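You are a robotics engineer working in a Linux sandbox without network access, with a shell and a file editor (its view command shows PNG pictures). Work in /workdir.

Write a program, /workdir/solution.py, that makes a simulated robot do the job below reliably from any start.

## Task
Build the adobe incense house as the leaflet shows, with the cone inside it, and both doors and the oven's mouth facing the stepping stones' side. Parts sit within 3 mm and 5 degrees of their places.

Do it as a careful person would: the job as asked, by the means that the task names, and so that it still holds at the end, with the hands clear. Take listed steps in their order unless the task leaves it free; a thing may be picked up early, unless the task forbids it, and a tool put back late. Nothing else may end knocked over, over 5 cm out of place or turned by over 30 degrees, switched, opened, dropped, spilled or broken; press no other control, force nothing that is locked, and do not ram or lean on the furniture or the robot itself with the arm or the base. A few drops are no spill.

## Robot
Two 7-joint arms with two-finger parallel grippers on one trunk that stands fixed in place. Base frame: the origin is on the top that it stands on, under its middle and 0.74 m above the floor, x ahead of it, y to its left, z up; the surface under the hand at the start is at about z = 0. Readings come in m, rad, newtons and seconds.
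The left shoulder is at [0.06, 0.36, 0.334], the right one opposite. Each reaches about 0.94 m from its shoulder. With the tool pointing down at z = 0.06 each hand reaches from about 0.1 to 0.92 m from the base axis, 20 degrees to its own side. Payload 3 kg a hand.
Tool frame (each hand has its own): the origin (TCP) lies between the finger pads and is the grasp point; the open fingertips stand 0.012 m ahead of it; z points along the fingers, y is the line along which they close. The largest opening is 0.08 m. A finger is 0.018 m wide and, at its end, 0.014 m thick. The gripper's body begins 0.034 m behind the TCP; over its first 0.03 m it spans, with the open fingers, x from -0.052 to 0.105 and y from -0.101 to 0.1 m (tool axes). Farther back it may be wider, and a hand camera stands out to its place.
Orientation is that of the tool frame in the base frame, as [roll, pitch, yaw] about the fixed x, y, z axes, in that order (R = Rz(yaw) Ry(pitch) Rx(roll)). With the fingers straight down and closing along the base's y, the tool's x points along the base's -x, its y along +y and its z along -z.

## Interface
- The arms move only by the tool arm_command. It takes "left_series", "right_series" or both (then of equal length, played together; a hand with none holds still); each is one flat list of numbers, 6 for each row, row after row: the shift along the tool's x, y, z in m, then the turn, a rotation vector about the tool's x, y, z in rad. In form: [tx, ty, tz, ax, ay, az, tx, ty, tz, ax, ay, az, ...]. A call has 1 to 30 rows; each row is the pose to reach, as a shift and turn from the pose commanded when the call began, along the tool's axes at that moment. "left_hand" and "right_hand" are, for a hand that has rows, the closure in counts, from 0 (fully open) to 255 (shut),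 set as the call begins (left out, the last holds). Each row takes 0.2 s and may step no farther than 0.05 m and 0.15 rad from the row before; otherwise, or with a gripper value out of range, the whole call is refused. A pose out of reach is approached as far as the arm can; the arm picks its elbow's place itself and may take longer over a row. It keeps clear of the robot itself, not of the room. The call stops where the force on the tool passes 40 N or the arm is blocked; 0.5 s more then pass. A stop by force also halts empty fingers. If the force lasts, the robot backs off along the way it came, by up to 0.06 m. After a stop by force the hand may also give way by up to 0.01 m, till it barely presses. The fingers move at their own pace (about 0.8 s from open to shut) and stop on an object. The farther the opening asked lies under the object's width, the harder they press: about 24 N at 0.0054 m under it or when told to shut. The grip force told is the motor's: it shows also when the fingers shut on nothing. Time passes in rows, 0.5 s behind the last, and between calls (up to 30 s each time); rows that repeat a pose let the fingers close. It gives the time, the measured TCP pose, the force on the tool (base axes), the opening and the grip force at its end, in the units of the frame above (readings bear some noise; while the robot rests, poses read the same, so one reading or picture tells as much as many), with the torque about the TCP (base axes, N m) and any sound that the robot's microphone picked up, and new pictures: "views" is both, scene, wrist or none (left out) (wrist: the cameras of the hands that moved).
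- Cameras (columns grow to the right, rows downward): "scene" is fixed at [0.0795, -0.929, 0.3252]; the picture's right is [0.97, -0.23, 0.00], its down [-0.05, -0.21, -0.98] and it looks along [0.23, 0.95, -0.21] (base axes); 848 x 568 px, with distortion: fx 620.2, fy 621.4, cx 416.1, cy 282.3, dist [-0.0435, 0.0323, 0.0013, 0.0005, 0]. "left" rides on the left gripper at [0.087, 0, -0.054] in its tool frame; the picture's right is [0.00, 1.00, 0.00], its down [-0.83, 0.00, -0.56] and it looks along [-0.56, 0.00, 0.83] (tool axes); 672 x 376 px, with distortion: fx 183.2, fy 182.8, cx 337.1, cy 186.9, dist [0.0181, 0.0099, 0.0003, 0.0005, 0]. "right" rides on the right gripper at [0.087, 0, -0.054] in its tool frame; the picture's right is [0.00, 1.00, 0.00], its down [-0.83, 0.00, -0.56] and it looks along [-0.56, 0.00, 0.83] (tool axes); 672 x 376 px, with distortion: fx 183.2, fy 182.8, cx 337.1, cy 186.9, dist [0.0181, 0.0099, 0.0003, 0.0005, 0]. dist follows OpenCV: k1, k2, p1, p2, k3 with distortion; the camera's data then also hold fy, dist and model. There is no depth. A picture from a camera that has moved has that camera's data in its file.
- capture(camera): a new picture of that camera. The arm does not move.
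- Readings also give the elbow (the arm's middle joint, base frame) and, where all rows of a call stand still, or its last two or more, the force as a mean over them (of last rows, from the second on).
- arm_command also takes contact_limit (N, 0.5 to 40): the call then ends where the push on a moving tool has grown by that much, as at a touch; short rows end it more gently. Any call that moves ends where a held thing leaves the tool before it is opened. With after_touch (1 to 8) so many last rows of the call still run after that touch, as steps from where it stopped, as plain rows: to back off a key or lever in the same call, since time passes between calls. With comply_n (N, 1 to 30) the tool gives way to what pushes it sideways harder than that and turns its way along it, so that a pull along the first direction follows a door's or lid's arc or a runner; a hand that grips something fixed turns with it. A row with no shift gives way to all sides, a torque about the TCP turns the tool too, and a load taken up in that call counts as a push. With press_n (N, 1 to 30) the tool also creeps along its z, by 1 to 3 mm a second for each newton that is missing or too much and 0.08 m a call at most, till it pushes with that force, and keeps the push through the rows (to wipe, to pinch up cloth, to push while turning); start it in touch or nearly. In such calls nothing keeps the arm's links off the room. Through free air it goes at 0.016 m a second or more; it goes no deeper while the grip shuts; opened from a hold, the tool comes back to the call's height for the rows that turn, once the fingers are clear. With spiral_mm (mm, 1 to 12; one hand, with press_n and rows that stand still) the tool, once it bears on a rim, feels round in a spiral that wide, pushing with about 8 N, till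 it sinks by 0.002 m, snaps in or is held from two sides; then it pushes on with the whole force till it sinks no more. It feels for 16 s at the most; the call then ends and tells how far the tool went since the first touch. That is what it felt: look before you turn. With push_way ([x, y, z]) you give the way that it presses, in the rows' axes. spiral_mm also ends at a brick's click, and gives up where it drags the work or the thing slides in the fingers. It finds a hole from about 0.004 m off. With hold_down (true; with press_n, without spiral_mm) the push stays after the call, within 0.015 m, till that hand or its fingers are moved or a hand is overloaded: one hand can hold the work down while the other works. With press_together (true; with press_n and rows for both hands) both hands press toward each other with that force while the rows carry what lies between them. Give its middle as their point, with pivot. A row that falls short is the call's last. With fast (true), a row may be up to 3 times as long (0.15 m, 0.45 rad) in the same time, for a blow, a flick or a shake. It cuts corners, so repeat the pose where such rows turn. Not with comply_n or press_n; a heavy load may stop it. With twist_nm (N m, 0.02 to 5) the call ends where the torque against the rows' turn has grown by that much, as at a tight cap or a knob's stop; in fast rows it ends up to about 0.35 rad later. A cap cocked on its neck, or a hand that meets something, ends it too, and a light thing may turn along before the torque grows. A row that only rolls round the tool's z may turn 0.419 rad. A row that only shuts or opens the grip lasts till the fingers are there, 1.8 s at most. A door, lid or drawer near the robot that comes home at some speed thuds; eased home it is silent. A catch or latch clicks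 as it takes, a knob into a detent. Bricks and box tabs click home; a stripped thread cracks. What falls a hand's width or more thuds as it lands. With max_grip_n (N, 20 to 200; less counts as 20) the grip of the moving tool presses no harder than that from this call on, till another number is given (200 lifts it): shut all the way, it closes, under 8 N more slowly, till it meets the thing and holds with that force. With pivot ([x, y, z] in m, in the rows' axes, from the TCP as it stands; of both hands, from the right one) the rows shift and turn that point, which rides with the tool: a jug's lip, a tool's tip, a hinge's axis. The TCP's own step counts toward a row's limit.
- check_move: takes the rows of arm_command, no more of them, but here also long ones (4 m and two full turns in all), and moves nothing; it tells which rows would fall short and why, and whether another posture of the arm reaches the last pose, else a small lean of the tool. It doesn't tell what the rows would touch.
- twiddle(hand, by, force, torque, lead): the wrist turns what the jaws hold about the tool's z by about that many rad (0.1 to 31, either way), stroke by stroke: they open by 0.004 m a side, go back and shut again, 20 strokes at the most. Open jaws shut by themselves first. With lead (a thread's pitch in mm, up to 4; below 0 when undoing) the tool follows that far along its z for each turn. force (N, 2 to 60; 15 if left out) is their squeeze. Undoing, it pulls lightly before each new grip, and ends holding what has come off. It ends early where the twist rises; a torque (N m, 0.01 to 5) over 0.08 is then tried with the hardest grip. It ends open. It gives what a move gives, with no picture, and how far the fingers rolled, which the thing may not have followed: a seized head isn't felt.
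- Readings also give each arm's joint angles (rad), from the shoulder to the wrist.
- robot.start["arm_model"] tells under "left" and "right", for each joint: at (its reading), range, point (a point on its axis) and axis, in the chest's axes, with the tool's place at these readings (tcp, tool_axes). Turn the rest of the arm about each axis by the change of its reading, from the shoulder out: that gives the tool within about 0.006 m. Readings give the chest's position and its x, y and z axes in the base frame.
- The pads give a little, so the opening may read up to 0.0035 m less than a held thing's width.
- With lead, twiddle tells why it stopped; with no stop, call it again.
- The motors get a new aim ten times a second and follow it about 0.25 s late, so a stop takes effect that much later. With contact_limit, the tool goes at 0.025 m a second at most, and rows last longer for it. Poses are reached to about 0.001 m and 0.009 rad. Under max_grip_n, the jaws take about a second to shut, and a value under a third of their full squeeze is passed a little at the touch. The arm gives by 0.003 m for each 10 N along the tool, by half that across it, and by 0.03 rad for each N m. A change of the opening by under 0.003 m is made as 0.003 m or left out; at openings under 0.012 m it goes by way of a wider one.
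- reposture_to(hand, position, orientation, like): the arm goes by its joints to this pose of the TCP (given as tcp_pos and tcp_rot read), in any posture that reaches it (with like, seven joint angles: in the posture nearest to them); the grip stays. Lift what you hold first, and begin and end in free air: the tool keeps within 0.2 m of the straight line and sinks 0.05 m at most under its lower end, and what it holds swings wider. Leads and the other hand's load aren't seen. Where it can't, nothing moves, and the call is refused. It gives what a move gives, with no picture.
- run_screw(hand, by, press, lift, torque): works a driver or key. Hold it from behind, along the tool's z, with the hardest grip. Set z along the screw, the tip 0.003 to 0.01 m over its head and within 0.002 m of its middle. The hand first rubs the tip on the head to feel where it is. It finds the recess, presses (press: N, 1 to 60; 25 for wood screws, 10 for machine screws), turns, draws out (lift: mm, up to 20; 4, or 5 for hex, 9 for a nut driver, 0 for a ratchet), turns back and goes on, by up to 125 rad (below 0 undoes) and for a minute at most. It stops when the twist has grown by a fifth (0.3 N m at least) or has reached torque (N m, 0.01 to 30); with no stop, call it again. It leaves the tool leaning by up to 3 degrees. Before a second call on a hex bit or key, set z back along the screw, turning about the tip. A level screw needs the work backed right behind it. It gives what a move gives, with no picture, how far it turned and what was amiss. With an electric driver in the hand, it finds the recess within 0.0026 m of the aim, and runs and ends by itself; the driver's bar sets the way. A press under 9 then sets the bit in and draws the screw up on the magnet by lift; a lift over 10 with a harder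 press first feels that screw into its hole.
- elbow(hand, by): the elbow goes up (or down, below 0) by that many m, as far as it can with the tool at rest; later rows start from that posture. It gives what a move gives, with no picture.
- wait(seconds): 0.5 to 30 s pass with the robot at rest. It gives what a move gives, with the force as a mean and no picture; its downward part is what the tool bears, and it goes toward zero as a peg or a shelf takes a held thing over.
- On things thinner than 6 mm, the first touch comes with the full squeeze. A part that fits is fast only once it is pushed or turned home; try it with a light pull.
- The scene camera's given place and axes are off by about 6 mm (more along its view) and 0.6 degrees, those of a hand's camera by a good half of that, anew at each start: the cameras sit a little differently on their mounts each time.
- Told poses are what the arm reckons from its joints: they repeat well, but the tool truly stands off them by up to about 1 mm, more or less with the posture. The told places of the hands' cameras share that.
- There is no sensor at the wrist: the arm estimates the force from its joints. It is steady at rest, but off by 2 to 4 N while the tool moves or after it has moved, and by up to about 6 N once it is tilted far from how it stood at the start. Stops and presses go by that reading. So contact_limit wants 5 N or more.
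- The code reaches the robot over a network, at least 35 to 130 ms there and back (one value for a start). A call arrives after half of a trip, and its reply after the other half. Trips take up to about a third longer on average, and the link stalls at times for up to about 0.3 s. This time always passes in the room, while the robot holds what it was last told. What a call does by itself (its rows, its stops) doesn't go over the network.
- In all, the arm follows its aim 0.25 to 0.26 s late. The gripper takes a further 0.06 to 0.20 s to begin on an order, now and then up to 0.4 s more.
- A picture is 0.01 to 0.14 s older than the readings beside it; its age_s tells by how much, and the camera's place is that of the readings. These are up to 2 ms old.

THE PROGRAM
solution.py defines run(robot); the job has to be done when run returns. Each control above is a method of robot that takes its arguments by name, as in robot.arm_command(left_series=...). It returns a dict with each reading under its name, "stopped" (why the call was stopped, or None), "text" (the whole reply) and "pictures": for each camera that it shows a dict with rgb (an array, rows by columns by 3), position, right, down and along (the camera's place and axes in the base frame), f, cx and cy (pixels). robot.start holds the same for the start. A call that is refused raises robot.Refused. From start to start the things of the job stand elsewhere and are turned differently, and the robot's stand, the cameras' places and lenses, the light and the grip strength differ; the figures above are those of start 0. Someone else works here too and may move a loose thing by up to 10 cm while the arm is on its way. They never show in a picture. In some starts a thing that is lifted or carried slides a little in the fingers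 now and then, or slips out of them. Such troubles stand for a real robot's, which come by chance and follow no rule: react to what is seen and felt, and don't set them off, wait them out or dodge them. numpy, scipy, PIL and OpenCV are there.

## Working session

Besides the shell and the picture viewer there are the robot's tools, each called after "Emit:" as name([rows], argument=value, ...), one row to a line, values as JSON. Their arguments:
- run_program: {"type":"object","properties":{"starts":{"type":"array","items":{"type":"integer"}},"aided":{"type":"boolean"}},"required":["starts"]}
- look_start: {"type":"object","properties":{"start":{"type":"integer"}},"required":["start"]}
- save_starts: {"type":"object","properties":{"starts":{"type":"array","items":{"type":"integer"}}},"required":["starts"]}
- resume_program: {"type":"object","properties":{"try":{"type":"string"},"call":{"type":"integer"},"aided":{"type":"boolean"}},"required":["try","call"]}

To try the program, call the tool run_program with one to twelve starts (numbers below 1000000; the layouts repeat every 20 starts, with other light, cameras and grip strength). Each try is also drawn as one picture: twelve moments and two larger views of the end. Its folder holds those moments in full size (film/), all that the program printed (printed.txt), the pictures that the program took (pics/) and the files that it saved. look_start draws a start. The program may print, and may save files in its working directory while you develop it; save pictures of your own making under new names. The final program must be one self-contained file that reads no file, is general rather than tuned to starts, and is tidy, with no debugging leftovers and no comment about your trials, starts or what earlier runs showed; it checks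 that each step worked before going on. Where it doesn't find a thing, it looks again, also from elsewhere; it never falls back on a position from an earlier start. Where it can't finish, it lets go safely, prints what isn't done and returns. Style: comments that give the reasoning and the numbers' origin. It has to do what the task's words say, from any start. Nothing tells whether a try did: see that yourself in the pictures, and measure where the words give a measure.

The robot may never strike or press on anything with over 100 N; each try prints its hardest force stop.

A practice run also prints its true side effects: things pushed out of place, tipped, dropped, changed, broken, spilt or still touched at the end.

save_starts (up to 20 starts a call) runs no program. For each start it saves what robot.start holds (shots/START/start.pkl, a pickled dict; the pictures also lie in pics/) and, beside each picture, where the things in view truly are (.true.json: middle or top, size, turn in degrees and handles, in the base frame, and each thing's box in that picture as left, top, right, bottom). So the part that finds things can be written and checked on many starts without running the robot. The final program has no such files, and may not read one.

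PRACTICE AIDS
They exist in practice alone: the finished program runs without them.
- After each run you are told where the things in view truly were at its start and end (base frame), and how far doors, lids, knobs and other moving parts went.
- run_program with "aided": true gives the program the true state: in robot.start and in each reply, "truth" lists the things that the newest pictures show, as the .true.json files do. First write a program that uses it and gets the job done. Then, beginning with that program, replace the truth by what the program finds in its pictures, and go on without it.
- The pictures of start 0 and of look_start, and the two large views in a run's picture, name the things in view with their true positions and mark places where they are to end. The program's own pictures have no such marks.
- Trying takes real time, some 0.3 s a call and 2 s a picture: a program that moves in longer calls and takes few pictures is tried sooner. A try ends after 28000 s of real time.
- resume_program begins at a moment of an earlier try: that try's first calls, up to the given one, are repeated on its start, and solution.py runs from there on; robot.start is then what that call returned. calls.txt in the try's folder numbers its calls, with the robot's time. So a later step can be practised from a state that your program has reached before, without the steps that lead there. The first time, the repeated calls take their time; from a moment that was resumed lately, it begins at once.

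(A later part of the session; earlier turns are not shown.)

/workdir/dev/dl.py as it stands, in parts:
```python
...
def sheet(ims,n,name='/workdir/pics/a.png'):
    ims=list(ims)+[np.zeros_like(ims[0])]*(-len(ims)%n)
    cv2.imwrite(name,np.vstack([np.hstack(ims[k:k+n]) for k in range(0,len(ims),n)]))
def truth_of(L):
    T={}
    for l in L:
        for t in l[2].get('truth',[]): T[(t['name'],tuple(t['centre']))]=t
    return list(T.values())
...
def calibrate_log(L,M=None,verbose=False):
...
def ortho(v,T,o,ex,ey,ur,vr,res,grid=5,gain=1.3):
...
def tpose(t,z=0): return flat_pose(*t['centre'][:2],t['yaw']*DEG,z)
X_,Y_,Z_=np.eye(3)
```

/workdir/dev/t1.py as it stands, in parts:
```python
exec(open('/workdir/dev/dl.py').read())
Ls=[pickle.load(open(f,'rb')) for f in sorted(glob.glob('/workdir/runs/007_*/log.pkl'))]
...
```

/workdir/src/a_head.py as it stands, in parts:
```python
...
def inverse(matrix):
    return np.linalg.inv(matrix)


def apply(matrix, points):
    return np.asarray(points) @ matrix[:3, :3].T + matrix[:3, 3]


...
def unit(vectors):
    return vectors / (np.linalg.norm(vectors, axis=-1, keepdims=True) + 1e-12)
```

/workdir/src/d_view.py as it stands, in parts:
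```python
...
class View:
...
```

Emit:
run_program(starts=[0,4,10], aided=true)

```text
start 0: the program ran to its end; ended at 181 s after 62 calls; force stops 0; side effects: none; picture: runs/008_start0/film.png
truly, at the start (base frame, m): clay yard plinth middle [0.269, -0.019, 0.007], turned -92.0 degrees; door wall middle [0.305, 0.186, 0.042], turned -81.0 degrees; plain wall middle [0.348, 0.193, 0.042], turned -81.0 degrees; short wall middle [0.385, 0.236, 0.042], turned -81.0 degrees; short wall middle [0.397, 0.165, 0.042], turned -81.0 degrees; roof beam middle [0.235, -0.244, 0.019], turned 3.0 degrees; roof beam middle [0.237, -0.282, 0.019], turned 3.0 degrees; roof beam middle [0.239, -0.32, 0.019], turned 3.0 degrees; flat roof middle [0.502, -0.318, 0.011], turned -152.0 degrees; upper room middle [0.136, -0.136, 0.016], turned 35.0 degrees; incense holder middle [0.186, 0.329, 0.008], turned -169.0 degrees; incense cone middle [0.479, 0.198, 0.016], turned 120.0 degrees; dome oven middle [0.392, -0.131, 0.02], turned -114.0 degrees; clay cactus middle [0.411, 0.053, 0.034], turned 150.0 degrees; extruder barrel middle [0.385, -0.42, 0.05], turned -90.0 degrees; adobe house leaflet middle [0.581, -0.042, 0.133], turned -87.0 degrees
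truly, at the end (base frame, m): clay yard plinth middle [0.269, -0.019, 0.007], turned -92.0 degrees; door wall middle [0.305, 0.186, 0.042], turned -81.0 degrees; plain wall middle [0.348, 0.193, 0.042], turned -81.0 degrees; short wall middle [0.385, 0.236, 0.042], turned -81.0 degrees; short wall middle [0.397, 0.165, 0.042], turned -81.0 degrees; roof beam middle [0.235, -0.244, 0.019], turned 3.0 degrees; roof beam middle [0.237, -0.282, 0.019], turned 3.0 degrees; roof beam middle [0.239, -0.32, 0.019], turned 3.0 degrees; flat roof middle [0.502, -0.318, 0.011], turned -152.0 degrees; upper room middle [0.136, -0.136, 0.016], turned 35.0 degrees; incense holder middle [0.186, 0.329, 0.008], turned -169.0 degrees; incense cone middle [0.479, 0.198, 0.016], turned 120.0 degrees; dome oven middle [0.392, -0.131, 0.02], turned -114.0 degrees; clay cactus middle [0.411, 0.053, 0.034], turned 150.0 degrees; slotted drying block middle [0.348, 0.193, 0.008], turned -81.0 degrees; extruder leaflet middle [0.584, -0.675, 0.133], turned -90.0 degrees
STOP left [ 0.44   0.036  0.087 -0.524  0.977  0.   ] [ 0.441  0.036  0.143 -0.522  0.981  0.001] None [-0.836, -1.0, 1.857, 2.512, 2.864, 0.487, -1.791]
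STOP left [0.42 0.3  0.33 0.   0.   0.  ] [ 0.42   0.174  0.304 -0.253  0.478 -0.002] None [0.586, -0.185, 0.024, 2.327, 2.848, -0.569, -2.573]
STOP left [0.38 0.66 0.36 0.5  0.   0.  ] [ 0.42   0.184  0.304 -0.24   0.471 -0.002] None [0.583, -0.199, 0.002, 2.337, 2.859, -0.572, -2.592]
STOP left [0.38 0.66 0.36 0.   0.   0.  ] [ 0.419  0.195  0.304 -0.227  0.471 -0.011] None [0.585, -0.218, -0.031, 2.356, 2.875, -0.567, -2.627]

start 4: the program ran to its end; ended at 207 s after 70 calls; force stops 0; side effects: none; picture: runs/008_start4/film.png
truly, at the start (base frame, m): clay yard plinth middle [0.2, 0.029, 0.007], turned -97.0 degrees; door wall middle [0.336, 0.168, 0.042], turned -88.0 degrees; plain wall middle [0.38, 0.17, 0.042], turned -88.0 degrees; short wall middle [0.423, 0.207, 0.042], turned -88.0 degrees; short wall middle [0.425, 0.135, 0.042], turned -88.0 degrees; roof beam middle [0.171, -0.177, 0.019], turned -16.0 degrees; roof beam middle [0.161, -0.213, 0.019], turned -16.0 degrees; roof beam middle [0.15, -0.249, 0.019], turned -16.0 degrees; flat roof middle [0.367, 0.016, 0.011], turned -31.0 degrees; upper room middle [0.176, 0.192, 0.016], turned -132.0 degrees; chimney pot middle [0.118, 0.187, 0.013], turned 157.0 degrees; incense holder middle [0.329, -0.068, 0.008], turned 160.0 degrees; incense cone middle [0.429, 0.349, 0.016], turned 47.0 degrees; dome oven middle [0.356, -0.271, 0.02], turned 92.0 degrees; clay cactus middle [0.344, -0.166, 0.034], turned -8.0 degrees; adobe house leaflet middle [0.589, -0.004, 0.133], turned -90.0 degrees
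truly, at the end (base frame, m): clay yard plinth middle [0.2, 0.029, 0.007], turned -97.0 degrees; door wall middle [0.336, 0.168, 0.042], turned -88.0 degrees; plain wall middle [0.38, 0.17, 0.042], turned -88.0 degrees; short wall middle [0.423, 0.207, 0.042], turned -88.0 degrees; short wall middle [0.425, 0.135, 0.042], turned -88.0 degrees; roof beam middle [0.171, -0.177, 0.019], turned -16.0 degrees; roof beam middle [0.161, -0.213, 0.019], turned -16.0 degrees; roof beam middle [0.15, -0.249, 0.019], turned -16.0 degrees; flat roof middle [0.367, 0.016, 0.011], turned -31.0 degrees; upper room middle [0.176, 0.192, 0.016], turned -132.0 degrees; chimney pot middle [0.118, 0.187, 0.013], turned 157.0 degrees; incense holder middle [0.329, -0.068, 0.008], turned 160.0 degrees; incense cone middle [0.429, 0.349, 0.016], turned 47.0 degrees; dome oven middle [0.356, -0.271, 0.02], turned 92.0 degrees; clay cactus middle [0.344, -0.166, 0.034], turned -8.0 degrees; candle middle [0.297, 0.709, 0.04], turned -90.0 degrees
STOP left [ 0.377 -0.171  0.087 -0.14   0.977  0.   ] [ 0.377 -0.171  0.133 -0.14   0.979 -0.002] None [-0.922, -0.948, 1.986, 2.187, -0.768, 0.136, 2.059]

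start 10: the program ran to its end; ended at 217 s after 73 calls; force stops 0; side effects: none; picture: runs/008_start10/film.png
truly, at the start (base frame, m): clay yard plinth middle [0.195, 0.017, 0.007], turned -72.0 degrees; door wall middle [0.335, 0.276, 0.042], turned -93.0 degrees; plain wall middle [0.379, 0.273, 0.042], turned -93.0 degrees; short wall middle [0.425, 0.307, 0.042], turned -93.0 degrees; short wall middle [0.421, 0.235, 0.042], turned -93.0 degrees; roof beam middle [0.338, -0.153, 0.019], turned -7.0 degrees; roof beam middle [0.333, -0.19, 0.019], turned -7.0 degrees; roof beam middle [0.329, -0.228, 0.019], turned -7.0 degrees; flat roof middle [0.448, -0.251, 0.011], turned 6.0 degrees; upper room middle [0.46, -0.139, 0.016], turned -16.0 degrees; chimney pot middle [0.233, 0.182, 0.013], turned 163.0 degrees; incense holder middle [0.488, 0.279, 0.008], turned 101.0 degrees; incense cone middle [0.381, 0.113, 0.016], turned -133.0 degrees; dome oven middle [0.384, -0.084, 0.02], turned 41.0 degrees; clay cactus middle [0.139, -0.158, 0.034], turned -71.0 degrees; adobe house leaflet middle [0.64, 0.011, 0.133], turned -91.0 degrees
truly, at the end (base frame, m): clay yard plinth middle [0.195, 0.017, 0.007], turned -72.0 degrees; door wall middle [0.335, 0.276, 0.042], turned -93.0 degrees; plain wall middle [0.379, 0.273, 0.042], turned -93.0 degrees; short wall middle [0.425, 0.307, 0.042], turned -93.0 degrees; short wall middle [0.421, 0.235, 0.042], turned -93.0 degrees; roof beam middle [0.338, -0.153, 0.019], turned -7.0 degrees; roof beam middle [0.333, -0.19, 0.019], turned -7.0 degrees; roof beam middle [0.329, -0.228, 0.019], turned -7.0 degrees; flat roof middle [0.448, -0.251, 0.011], turned 6.0 degrees; upper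 room middle [0.46, -0.139, 0.016], turned -16.0 degrees; chimney pot middle [0.233, 0.182, 0.013], turned 163.0 degrees; incense holder middle [0.488, 0.279, 0.008], turned 101.0 degrees; incense cone middle [0.381, 0.113, 0.016], turned -133.0 degrees; dome oven middle [0.384, -0.084, 0.02], turned 41.0 degrees; clay cactus middle [0.139, -0.158, 0.034], turned -71.0 degrees; candle middle [0.347, 0.709, 0.04], turned -90.0 degrees
STOP left [ 0.371 -0.157  0.087 -0.122  0.977  0.   ] [ 0.371 -0.157  0.147 -0.112  0.976 -0.011] None [-0.871, -0.901, 1.948, 2.243, -0.77, 0.157, 2.053]
STOP left [ 0.405  0.09   0.087 -0.75   0.977  0.   ] [ 0.406  0.09   0.118 -0.753  0.979  0.004] None [-0.812, -0.897, 1.829, 2.773, 2.868, 0.85, -2.051]
STOP left [ 0.409 -0.113  0.061 -0.855  0.838  0.   ] [ 0.41  -0.114  0.162 -0.861  0.827  0.007] None [-1.906, -0.431, 2.857, 2.478, 0.019, -0.572, 0.148]
STOP right [0.243 0.214 0.222 1.274 0.977 0.   ] [ 0.243  0.214  0.232  1.276  0.981 -0.004] None [-0.518, -0.693, 1.829, 2.253, 2.456, 0.442, -1.885]
STOP right [ 0.42 -0.3   0.33 -0.    0.    0.  ] [ 0.335 -0.053  0.304  0.617  0.475 -0.001] None [0.871, -0.162, 0.089, 2.299, 2.878, -0.571, -2.606]
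STOP right [0.407 0.141 0.061 0.82  0.838 0.   ] [ 0.408  0.142  0.132  0.823  0.827 -0.001] None [-1.838, -0.56, 2.845, 2.375, 0.108, -0.579, 0.178]
STOP right [ 0.42 -0.3   0.33  0.    0.    0.  ] [ 0.417 -0.298  0.331 -0.004 -0.004  0.004] None [-0.466, -0.688, 0.578, 2.613, 0.391, 1.164, -0.157]
STOP right [ 0.409 -0.062  0.102  0.716  0.977  0.   ] [ 0.409 -0.062  0.128  0.718  0.977 -0.006] None [-0.754, -0.984, 1.831, 2.702, 2.857, 0.75, -1.902]
```

```bash
cd /workdir; cat > dev/t4.py <<'E'
exec(open('/workdir/dev/dl.py').read())
ims=[]
for f in sorted(glob.glob('runs/008_*/log.pkl')):
    L=pickle.load(open(f,'rb')); M,_=calibrate_log(L); T={t['name']:t for t in truth_of(L)}
    for i,(tag,h,r) in enumerate(L):
        if tag in T and tag not in('short wall',):
            v=View(r,h,M[h]); Tp=tpose(T[tag]); e=apply(inverse(Tp),v.eye)*1000; d=unit(np.r_[-e[:2],0]); ex=np.cross(d,Z_)
            print(len(ims),f[-12:-8],i,tag,e.round(),end='; ')
            im=ortho(v,Tp,(0,0,0),ex,Z_,(-27,27),(-12,42) if 'cactus' not in tag else (-10,71),0.15 if 'cactus' not in tag else 0.225,gain=1.5)
            im=cv2.copyMakeBorder(im,0,400,0,400,0)[:360,:360]; cv2.putText(im,str(len(ims)),(320,350),0,0.6,(0,0,255),2); ims.append(im)
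sheet(ims[:20],5)
E
python3 dev/t4.py
```

```text
0 art0 18 roof beam [  2. 166.  31.]; 1 art0 19 upper room [60. -2. 59.]; 2 art0 20 incense cone [60. -1. 59.]; 3 art0 21 dome oven [ -1. -59.  59.]; 4 art0 22 clay cactus [ 59.  -1. 100.]; 5 art0 24 flat roof [64. -0. 56.]; 6 art0 25 dome oven [  0. -65.  56.]; 7 art0 26 clay cactus [-1. 65. 42.]; 8 rt10 18 roof beam [-57.  73. 105.]; 9 rt10 19 flat roof [-2. 57. 44.]; 10 rt10 20 upper room [-2. 57. 31.]; 11 rt10 21 incense holder [57.  1. 60.]; 12 rt10 22 incense cone [  1. -57.  75.]; 13 rt10 23 dome oven [ -1.  56. 134.]; 14 rt10 26 upper room [ -0. -69.  42.]; 15 rt10 27 incense cone [ 67.   1. 104.]; 16 rt10 28 dome oven [-69.  -0.  84.]; 17 art4 19 roof beam [ -0. 138.  34.]; 18 art4 20 flat roof [-63.  -1.  46.]; 19 art4 21 incense holder [  2. -63.  61.]; 20 art4 22 incense cone [-1. 63. 35.]; 21 art4 23 clay cactus [-63.  -1.  93.]; 22 art4 26 flat roof [  1. -49.  45.]; 23 art4 27 upper room [-2. 49. 60.]; 24 art4 28 incense holder [-2. 49. 30.]; 
```

View /workdir/pics/a.png

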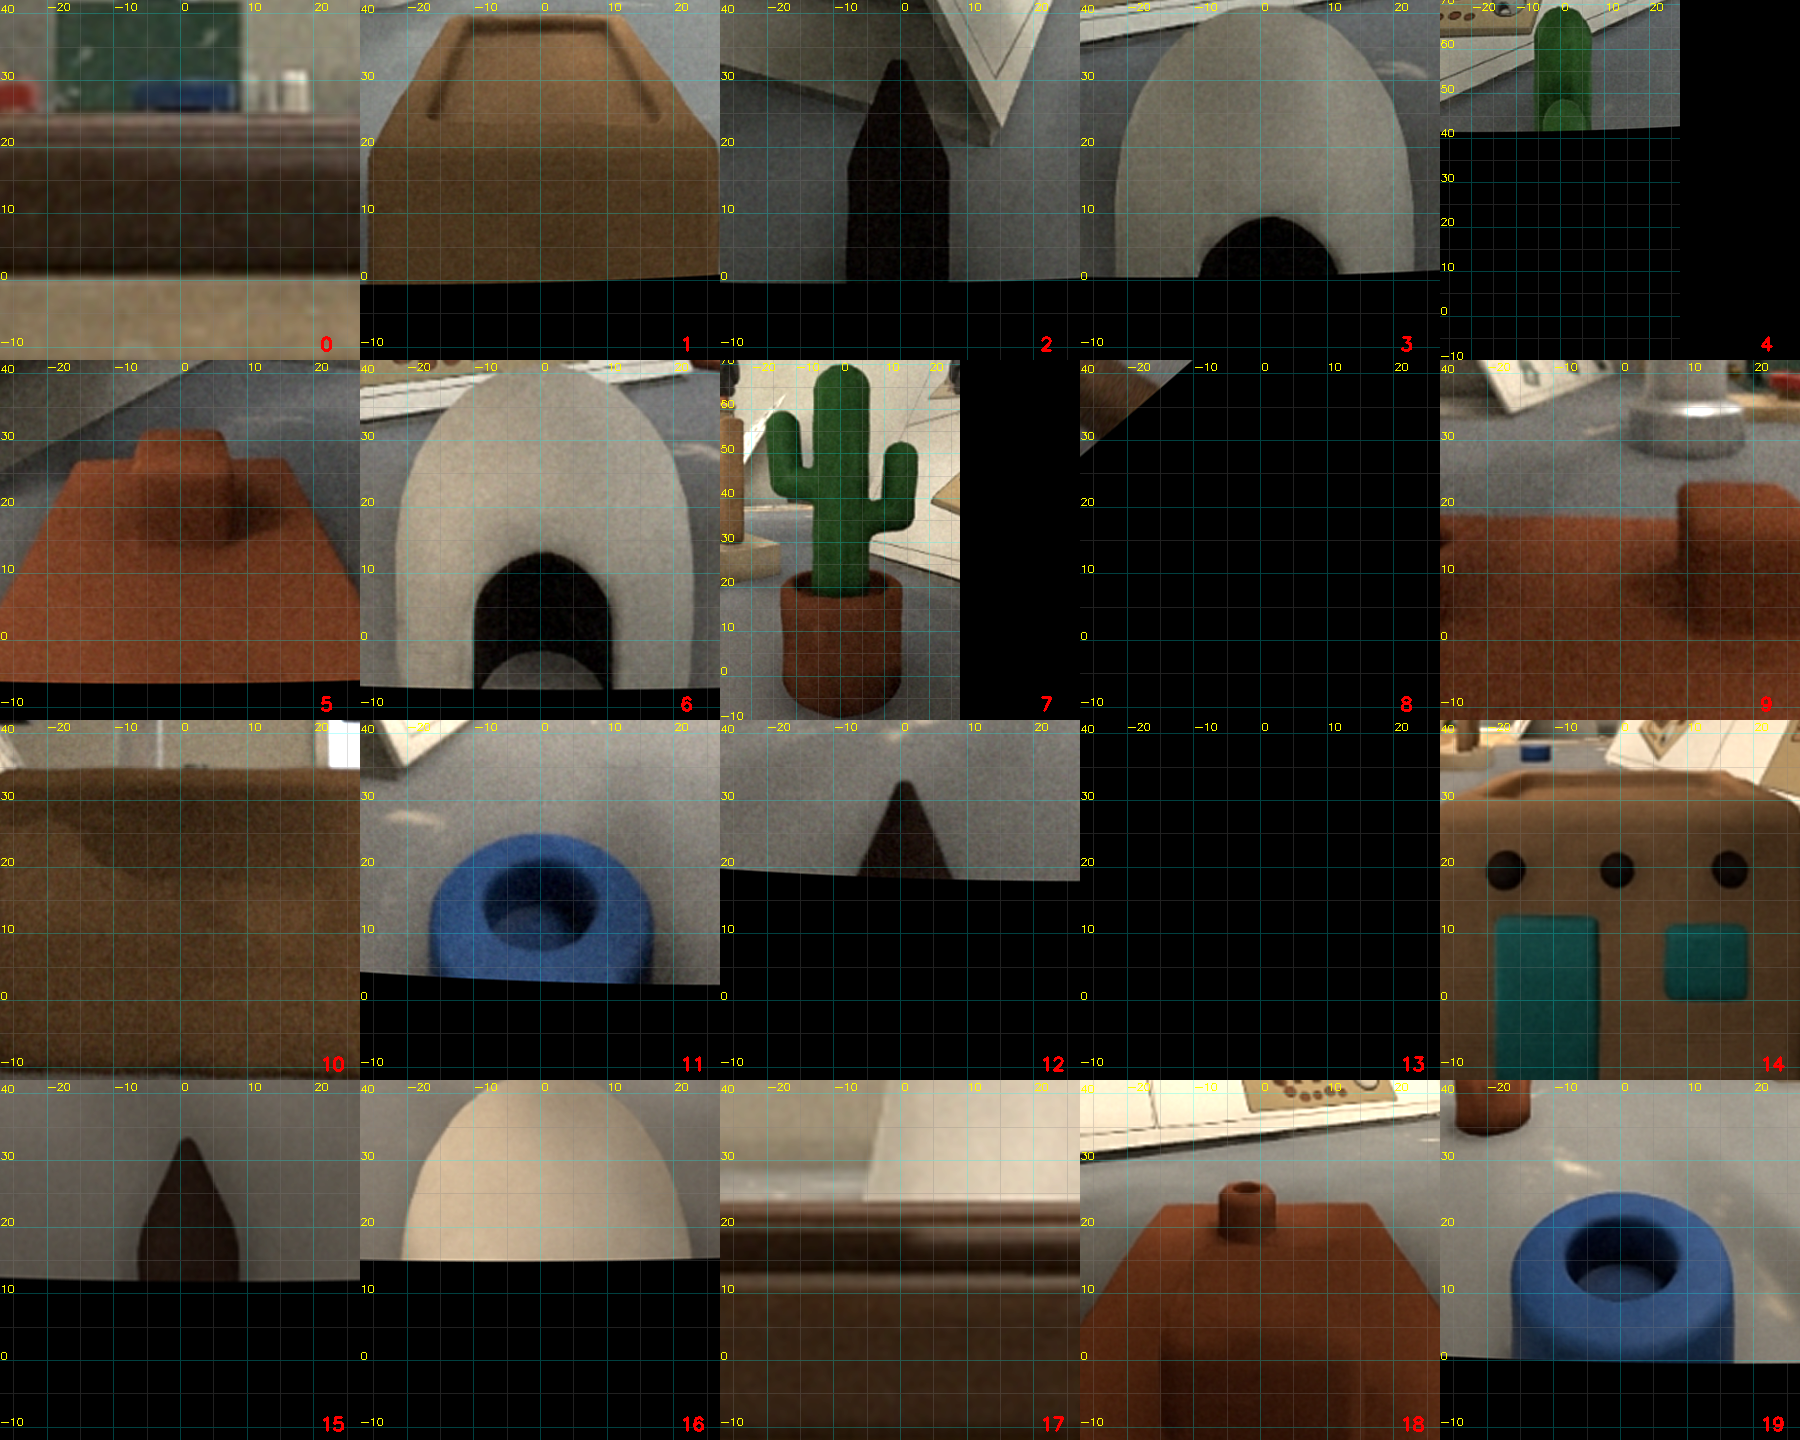

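```bash
cd /workdir && ls -la . src dev runs && wc -l src/* dev/*.py
```

```text
.:
total 48
drwxr-xr-x  8 agent agent 4096 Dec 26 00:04 .
drwxr-xr-x 22 root  root  4096 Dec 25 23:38 ..
drwxr-xr-x  2 agent agent 4096 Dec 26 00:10 dev
drwxr-xr-x  2 agent agent 4096 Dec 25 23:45 pics
drwxr-xr-x 14 agent agent 4096 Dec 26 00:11 runs
drwxr-xr-x 22 agent agent 4096 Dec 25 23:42 shots
-rw-r--r--  1 agent agent 5982 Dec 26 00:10 solution.py
drwxr-xr-x  2 agent agent 4096 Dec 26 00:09 src
drwxr-xr-x  3 agent agent 4096 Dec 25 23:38 start0
-rw-r--r--  1 agent agent  537 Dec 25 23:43 tr.py

dev:
total 68
drwxr-xr-x 2 agent agent 4096 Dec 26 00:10 .
drwxr-xr-x 8 agent agent 4096 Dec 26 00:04 ..
-rw-r--r-- 1 agent agent 3367 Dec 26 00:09 dl.py
-rw-r--r-- 1 agent agent 1040 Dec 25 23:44 e1.py
-rw-r--r-- 1 agent agent  502 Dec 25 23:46 e2.py
-rw-r--r-- 1 agent agent 1927 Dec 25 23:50 e3.py
-rw-r--r-- 1 agent agent 1209 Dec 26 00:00 e4.py
-rw-r--r-- 1 agent agent 4464 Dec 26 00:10 e5.py
-rw-r--r-- 1 agent agent 1643 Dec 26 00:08 t1.py
-rw-r--r-- 1 agent agent  838 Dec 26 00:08 t2.py
-rw-r--r-- 1 agent agent  400 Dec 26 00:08 t3.py
-rw-r--r-- 1 agent agent  764 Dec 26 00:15 t4.py
-rw-r--r-- 1 agent agent 1422 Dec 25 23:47 vlib.py
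-rw-r--r-- 1 agent agent 1503 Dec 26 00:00 xarm.py
-rw-r--r-- 1 agent agent 1576 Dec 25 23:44 xlib.py
-rw-r--r-- 1 agent agent 2929 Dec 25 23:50 xlib2.py

runs:
total 56
drwxr-xr-x 14 agent agent 4096 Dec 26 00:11 .
drwxr-xr-x  8 agent agent 4096 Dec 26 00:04 ..
drwxr-xr-x  3 agent agent 4096 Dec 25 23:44 002_start3
drwxr-xr-x  4 agent agent 4096 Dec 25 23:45 003_start3
drwxr-xr-x  4 agent agent 4096 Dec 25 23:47 004_start0
drwxr-xr-x  4 agent agent 4096 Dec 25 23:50 005_start1
drwxr-xr-x  4 agent agent 4096 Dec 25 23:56 006_start1
drwxr-xr-x  4 agent agent 4096 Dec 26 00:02 007_start13
drwxr-xr-x  4 agent agent 4096 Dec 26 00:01 007_start14
drwxr-xr-x  4 agent agent 4096 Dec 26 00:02 007_start2
drwxr-xr-x  4 agent agent 4096 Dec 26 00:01 007_start7
drwxr-xr-x  4 agent agent 4096 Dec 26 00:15 008_start0
drwxr-xr-x  4 agent agent 4096 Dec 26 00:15 008_start10
drwxr-xr-x  4 agent agent 4096 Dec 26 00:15 008_start4

src:
total 36
drwxr-xr-x 2 agent agent  4096 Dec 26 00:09 .
drwxr-xr-x 8 agent agent  4096 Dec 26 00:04 ..
-rw-r--r-- 1 agent agent  1197 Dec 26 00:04 a_head.py
-rw-r--r-- 1 agent agent  5462 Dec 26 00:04 b_solids.py
-rw-r--r-- 1 agent agent  1184 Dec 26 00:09 c_shapes.py
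-rw-r--r-- 1 agent agent 12119 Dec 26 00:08 d_view.py
   52 src/a_head.py
  127 src/b_solids.py
   22 src/c_shapes.py
  228 src/d_view.py
   52 dev/dl.py
   22 dev/e1.py
   11 dev/e2.py
   34 dev/e3.py
   20 dev/e4.py
   76 dev/e5.py
   26 dev/t1.py
   13 dev/t2.py
    7 dev/t3.py
   11 dev/t4.py
   20 dev/vlib.py
   26 dev/xarm.py
   33 dev/xlib.py
   49 dev/xlib2.py
  829 total
```

```bash
cd /workdir && cat src/a_head.py src/b_solids.py src/c_shapes.py
```

```text
import itertools

import cv2
import numpy as np
from scipy import ndimage
from scipy.spatial import ConvexHull
from scipy.spatial.transform import Rotation

MM = 0.001
DEG = np.pi / 180
SIDE = {"left": 1, "right": -1}


# ----------------------------------------------------------------------------
# Poses (4 x 4 matrices, metres)
# ----------------------------------------------------------------------------

def pose(shift=(0, 0, 0), turn=(0, 0, 0)):
    matrix = np.eye(4)
    matrix[:3, :3] = Rotation.from_rotvec(np.array(turn, float)).as_matrix()
    matrix[:3, 3] = shift
    return matrix


def flat_pose(x, y, yaw=0.0, z=0.0):
    return pose((x, y, z), (0, 0, yaw))


def inverse(matrix):
    return np.linalg.inv(matrix)


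def apply(matrix, points):
    return np.asarray(points) @ matrix[:3, :3].T + matrix[:3, 3]


def yaw_of(matrix):
    return np.arctan2(matrix[1, 0] - matrix[0, 1], matrix[0, 0] + matrix[1, 1])


def tilt_of(matrix):
    return np.arccos(np.clip(matrix[2, 2], -1, 1))


def wrap(angle, period=2 * np.pi):
    return (angle + period / 2) % period - period / 2


def unit(vectors):
    return vectors / (np.linalg.norm(vectors, axis=-1, keepdims=True) + 1e-12)


# ----------------------------------------------------------------------------
# Solids. Every shape is a union of convex pieces, which makes outlines, sight
# lines and clearances simple plane tests.
# ----------------------------------------------------------------------------

class Piece:
    """The convex hull of some points (given in mm), in one colour."""

    def __init__(self, points, colour):
        self.points = np.asarray(points, float) * MM
        self.colour = colour
        hull = ConvexHull(self.points)
        self.faces = hull.equations
        self.planes = np.unique(hull.equations.round(6), axis=0)
        face, corner = np.nonzero(hull.neighbors > np.arange(len(hull.neighbors))[:, None])
        self.edge_faces = np.c_[face, hull.neighbors[face, corner]]
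        self.edge_ends = np.c_[hull.simplices[face, (corner + 1) % 3],
                               hull.simplices[face, (corner + 2) % 3]]
        self.centre = self.points.mean(0)
        self.radius = np.linalg.norm(self.points - self.centre, axis=1).max()

    def hit(self, eye, rays):
        """Distance along each unit ray to the piece, inf for a miss."""
        depth = np.full(len(rays), np.inf)
        to_centre = self.centre - eye
        near = to_centre @ to_centre - (rays @ to_centre) ** 2 < self.radius ** 2
        if near.any():
            slope = rays[near] @ self.planes[:, :3].T
            slope[slope == 0] = 1e-12
            reach = -(self.planes[:, :3] @ eye + self.planes[:, 3]) / slope
            enter = np.where(slope < 0, reach, 0).max(1)
            leave = np.where(slope > 0, reach, np.inf).min(1)
            depth[near] = np.where(enter < leave, enter, np.inf)
        return depth

    def outline(self, eye):
        """Edges between faces that look toward the eye and faces that look away."""
        lit = self.faces[:, :3] @ eye + self.faces[:, 3] > 0
        ends = self.edge_ends[lit[self.edge_faces[:, 0]] != lit[self.edge_faces[:, 1]]]
        start, end = self.points[ends[:, 0]], self.points[ends[:, 1]]
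        outward = unit(np.cross(end - start, start - eye))
        return start, end, outward * np.sign((outward * (start - self.centre)).sum(1))[:, None]


class Mark:
    """The rim of a hole or a patch: a line (mm) on a surface of the given colour.

    Seen from outside, the hole or patch lies to the left of the line."""

    def __init__(self, line, facing, colour):
        line = np.asarray(line, float) * MM
        self.start, self.end, self.colour = line[:-1], line[1:], colour
        self.facing = np.broadcast_to(facing, line.shape)[:-1]

    def outline(self, eye):
        # Under 12 degrees a rim is too foreshortened to be measured.
        seen = (unit(eye - self.start) * self.facing).sum(1) > 0.2
        start, end = self.start[seen], self.end[seen]
        return start, end, unit(np.cross(self.facing[seen], end - start))


def block(xs, ys, zs, colour, rounding=0.0):
    low, high = np.array([xs, ys, zs], float).T
    ball = unit(np.array([d for d in itertools.product((0, 1), repeat=3) if any(d)], float))
    points = []
    for signs in itertools.product((-1, 1), repeat=3):
        corner = (low + high) / 2 + np.array(signs) * ((high - low) / 2 - rounding)
        points.append(corner + ball * signs * rounding)
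    return Piece(np.vstack(points), colour)


def circle(x, y, z, radius, sides=32):
    angles = np.linspace(0, 2 * np.pi, sides + 1)
    return np.c_[x + radius * np.cos(angles), y + radius * np.sin(angles), np.full(sides + 1, z)]


def rectangle(x, y, z, length, width):
    corners = [(-1, -1), (1, -1), (1, 1), (-1, 1), (-1, -1)]
    return np.array([(x + a * length / 2, y + b * width / 2, z) for a, b in corners])


def turned(profile, colour, x=0.0, y=0.0, sides=32):
    """A body of revolution from (radius, height) pairs."""
    return Piece(np.vstack([circle(x, y, z, r, sides) for r, z in profile]), colour)


class Shape:
    def __init__(self, pieces, marks=()):
        self.pieces, self.marks = list(pieces), list(marks)
        self.points = np.vstack([piece.points for piece in self.pieces])
        self.low, self.high = self.points.min(0), self.points.max(0)
        self.centre = (self.low + self.high) / 2
        self.radius = np.linalg.norm(self.points - self.centre, axis=1).max()


class Thing:
    """A shape at a pose in the base frame."""

    def __init__(self, name, shape, at):
        self.name, self.shape, self.at = name, shape, at

    @property
    def centre(self):
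        return apply(self.at, self.shape.centre)

    def moved(self, at):
        return Thing(self.name, self.shape, at)


def cast(things, eye, rays):
    """For each ray the distance to the first thing, that thing's index and its colour there."""
    depth = np.full(len(rays), np.inf)
    index = np.full(len(rays), -1)
    colour = np.full(len(rays), "", object)
    for number, thing in enumerate(things):
        to_centre = thing.centre - eye
        near = np.nonzero(to_centre @ to_centre - (rays @ to_centre) ** 2 < thing.shape.radius ** 2)[0]
        if not len(near):
            continue
        own_eye, own_rays = apply(inverse(thing.at), eye), rays[near] @ thing.at[:3, :3]
        for piece in thing.shape.pieces:
            reach = piece.hit(own_eye, own_rays)
            first = reach < depth[near]
            depth[near[first]], index[near[first]], colour[near[first]] = reach[first], number, piece.colour
    return depth, index, colour


UP = (0, 0, 1)
HOUSE = (-36.0, 14.0)
OVEN_AT, CACTUS_AT = (66.0, -30.0), (68.0, 34.0)
def make_plinth():
    x, y = HOUSE
    rims = [rectangle(x, y - 33, 14, 71.6, 11.6), rectangle(x, y + 33, 14, 51.6, 11.6),
            rectangle(x - 51, y, 14, 11.6, 31.6), rectangle(x + 51, y, 14, 11.6, 31.6),
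            circle(x, y, 14, 16.8), circle(*OVEN_AT, 14, 21.8), circle(*CACTUS_AT, 14, 13.8)]
    return Shape([block((-105, 105), (-68, 68), (0, 14), "sand", 1.5)], [Mark(rim, UP, "sand") for rim in rims])
PLINTH = make_plinth()

def make_finger():
    return Shape([block((-10, 10), (-1, 15), (-8, 13), "hand"),
                  Piece([(x, y, z) for x in (-11.5, 11.5) for y, z in ((6, -8), (15, -8), (27, -34), (14, -34))], "hand"),
                  block((-11.5, 11.5), (0, 27), (-36, -27), "hand")])
FINGER = make_finger()
PALM = Shape([block((-28, 28), (-101, 101), (-105, -34), "hand", 5)])
def hand_things(tool, opening):
    return [Thing("hand", PALM, tool), Thing("hand", FINGER, tool @ flat_pose(0, opening / 2)),
            Thing("hand", FINGER, tool @ flat_pose(0, -opening / 2, np.pi))]

PAD_CORNERS = np.array([(8.8, 9.3, 8.7), (8.8, 9.4, -5.4), (-8.8, 8.4, -6.25)])
```

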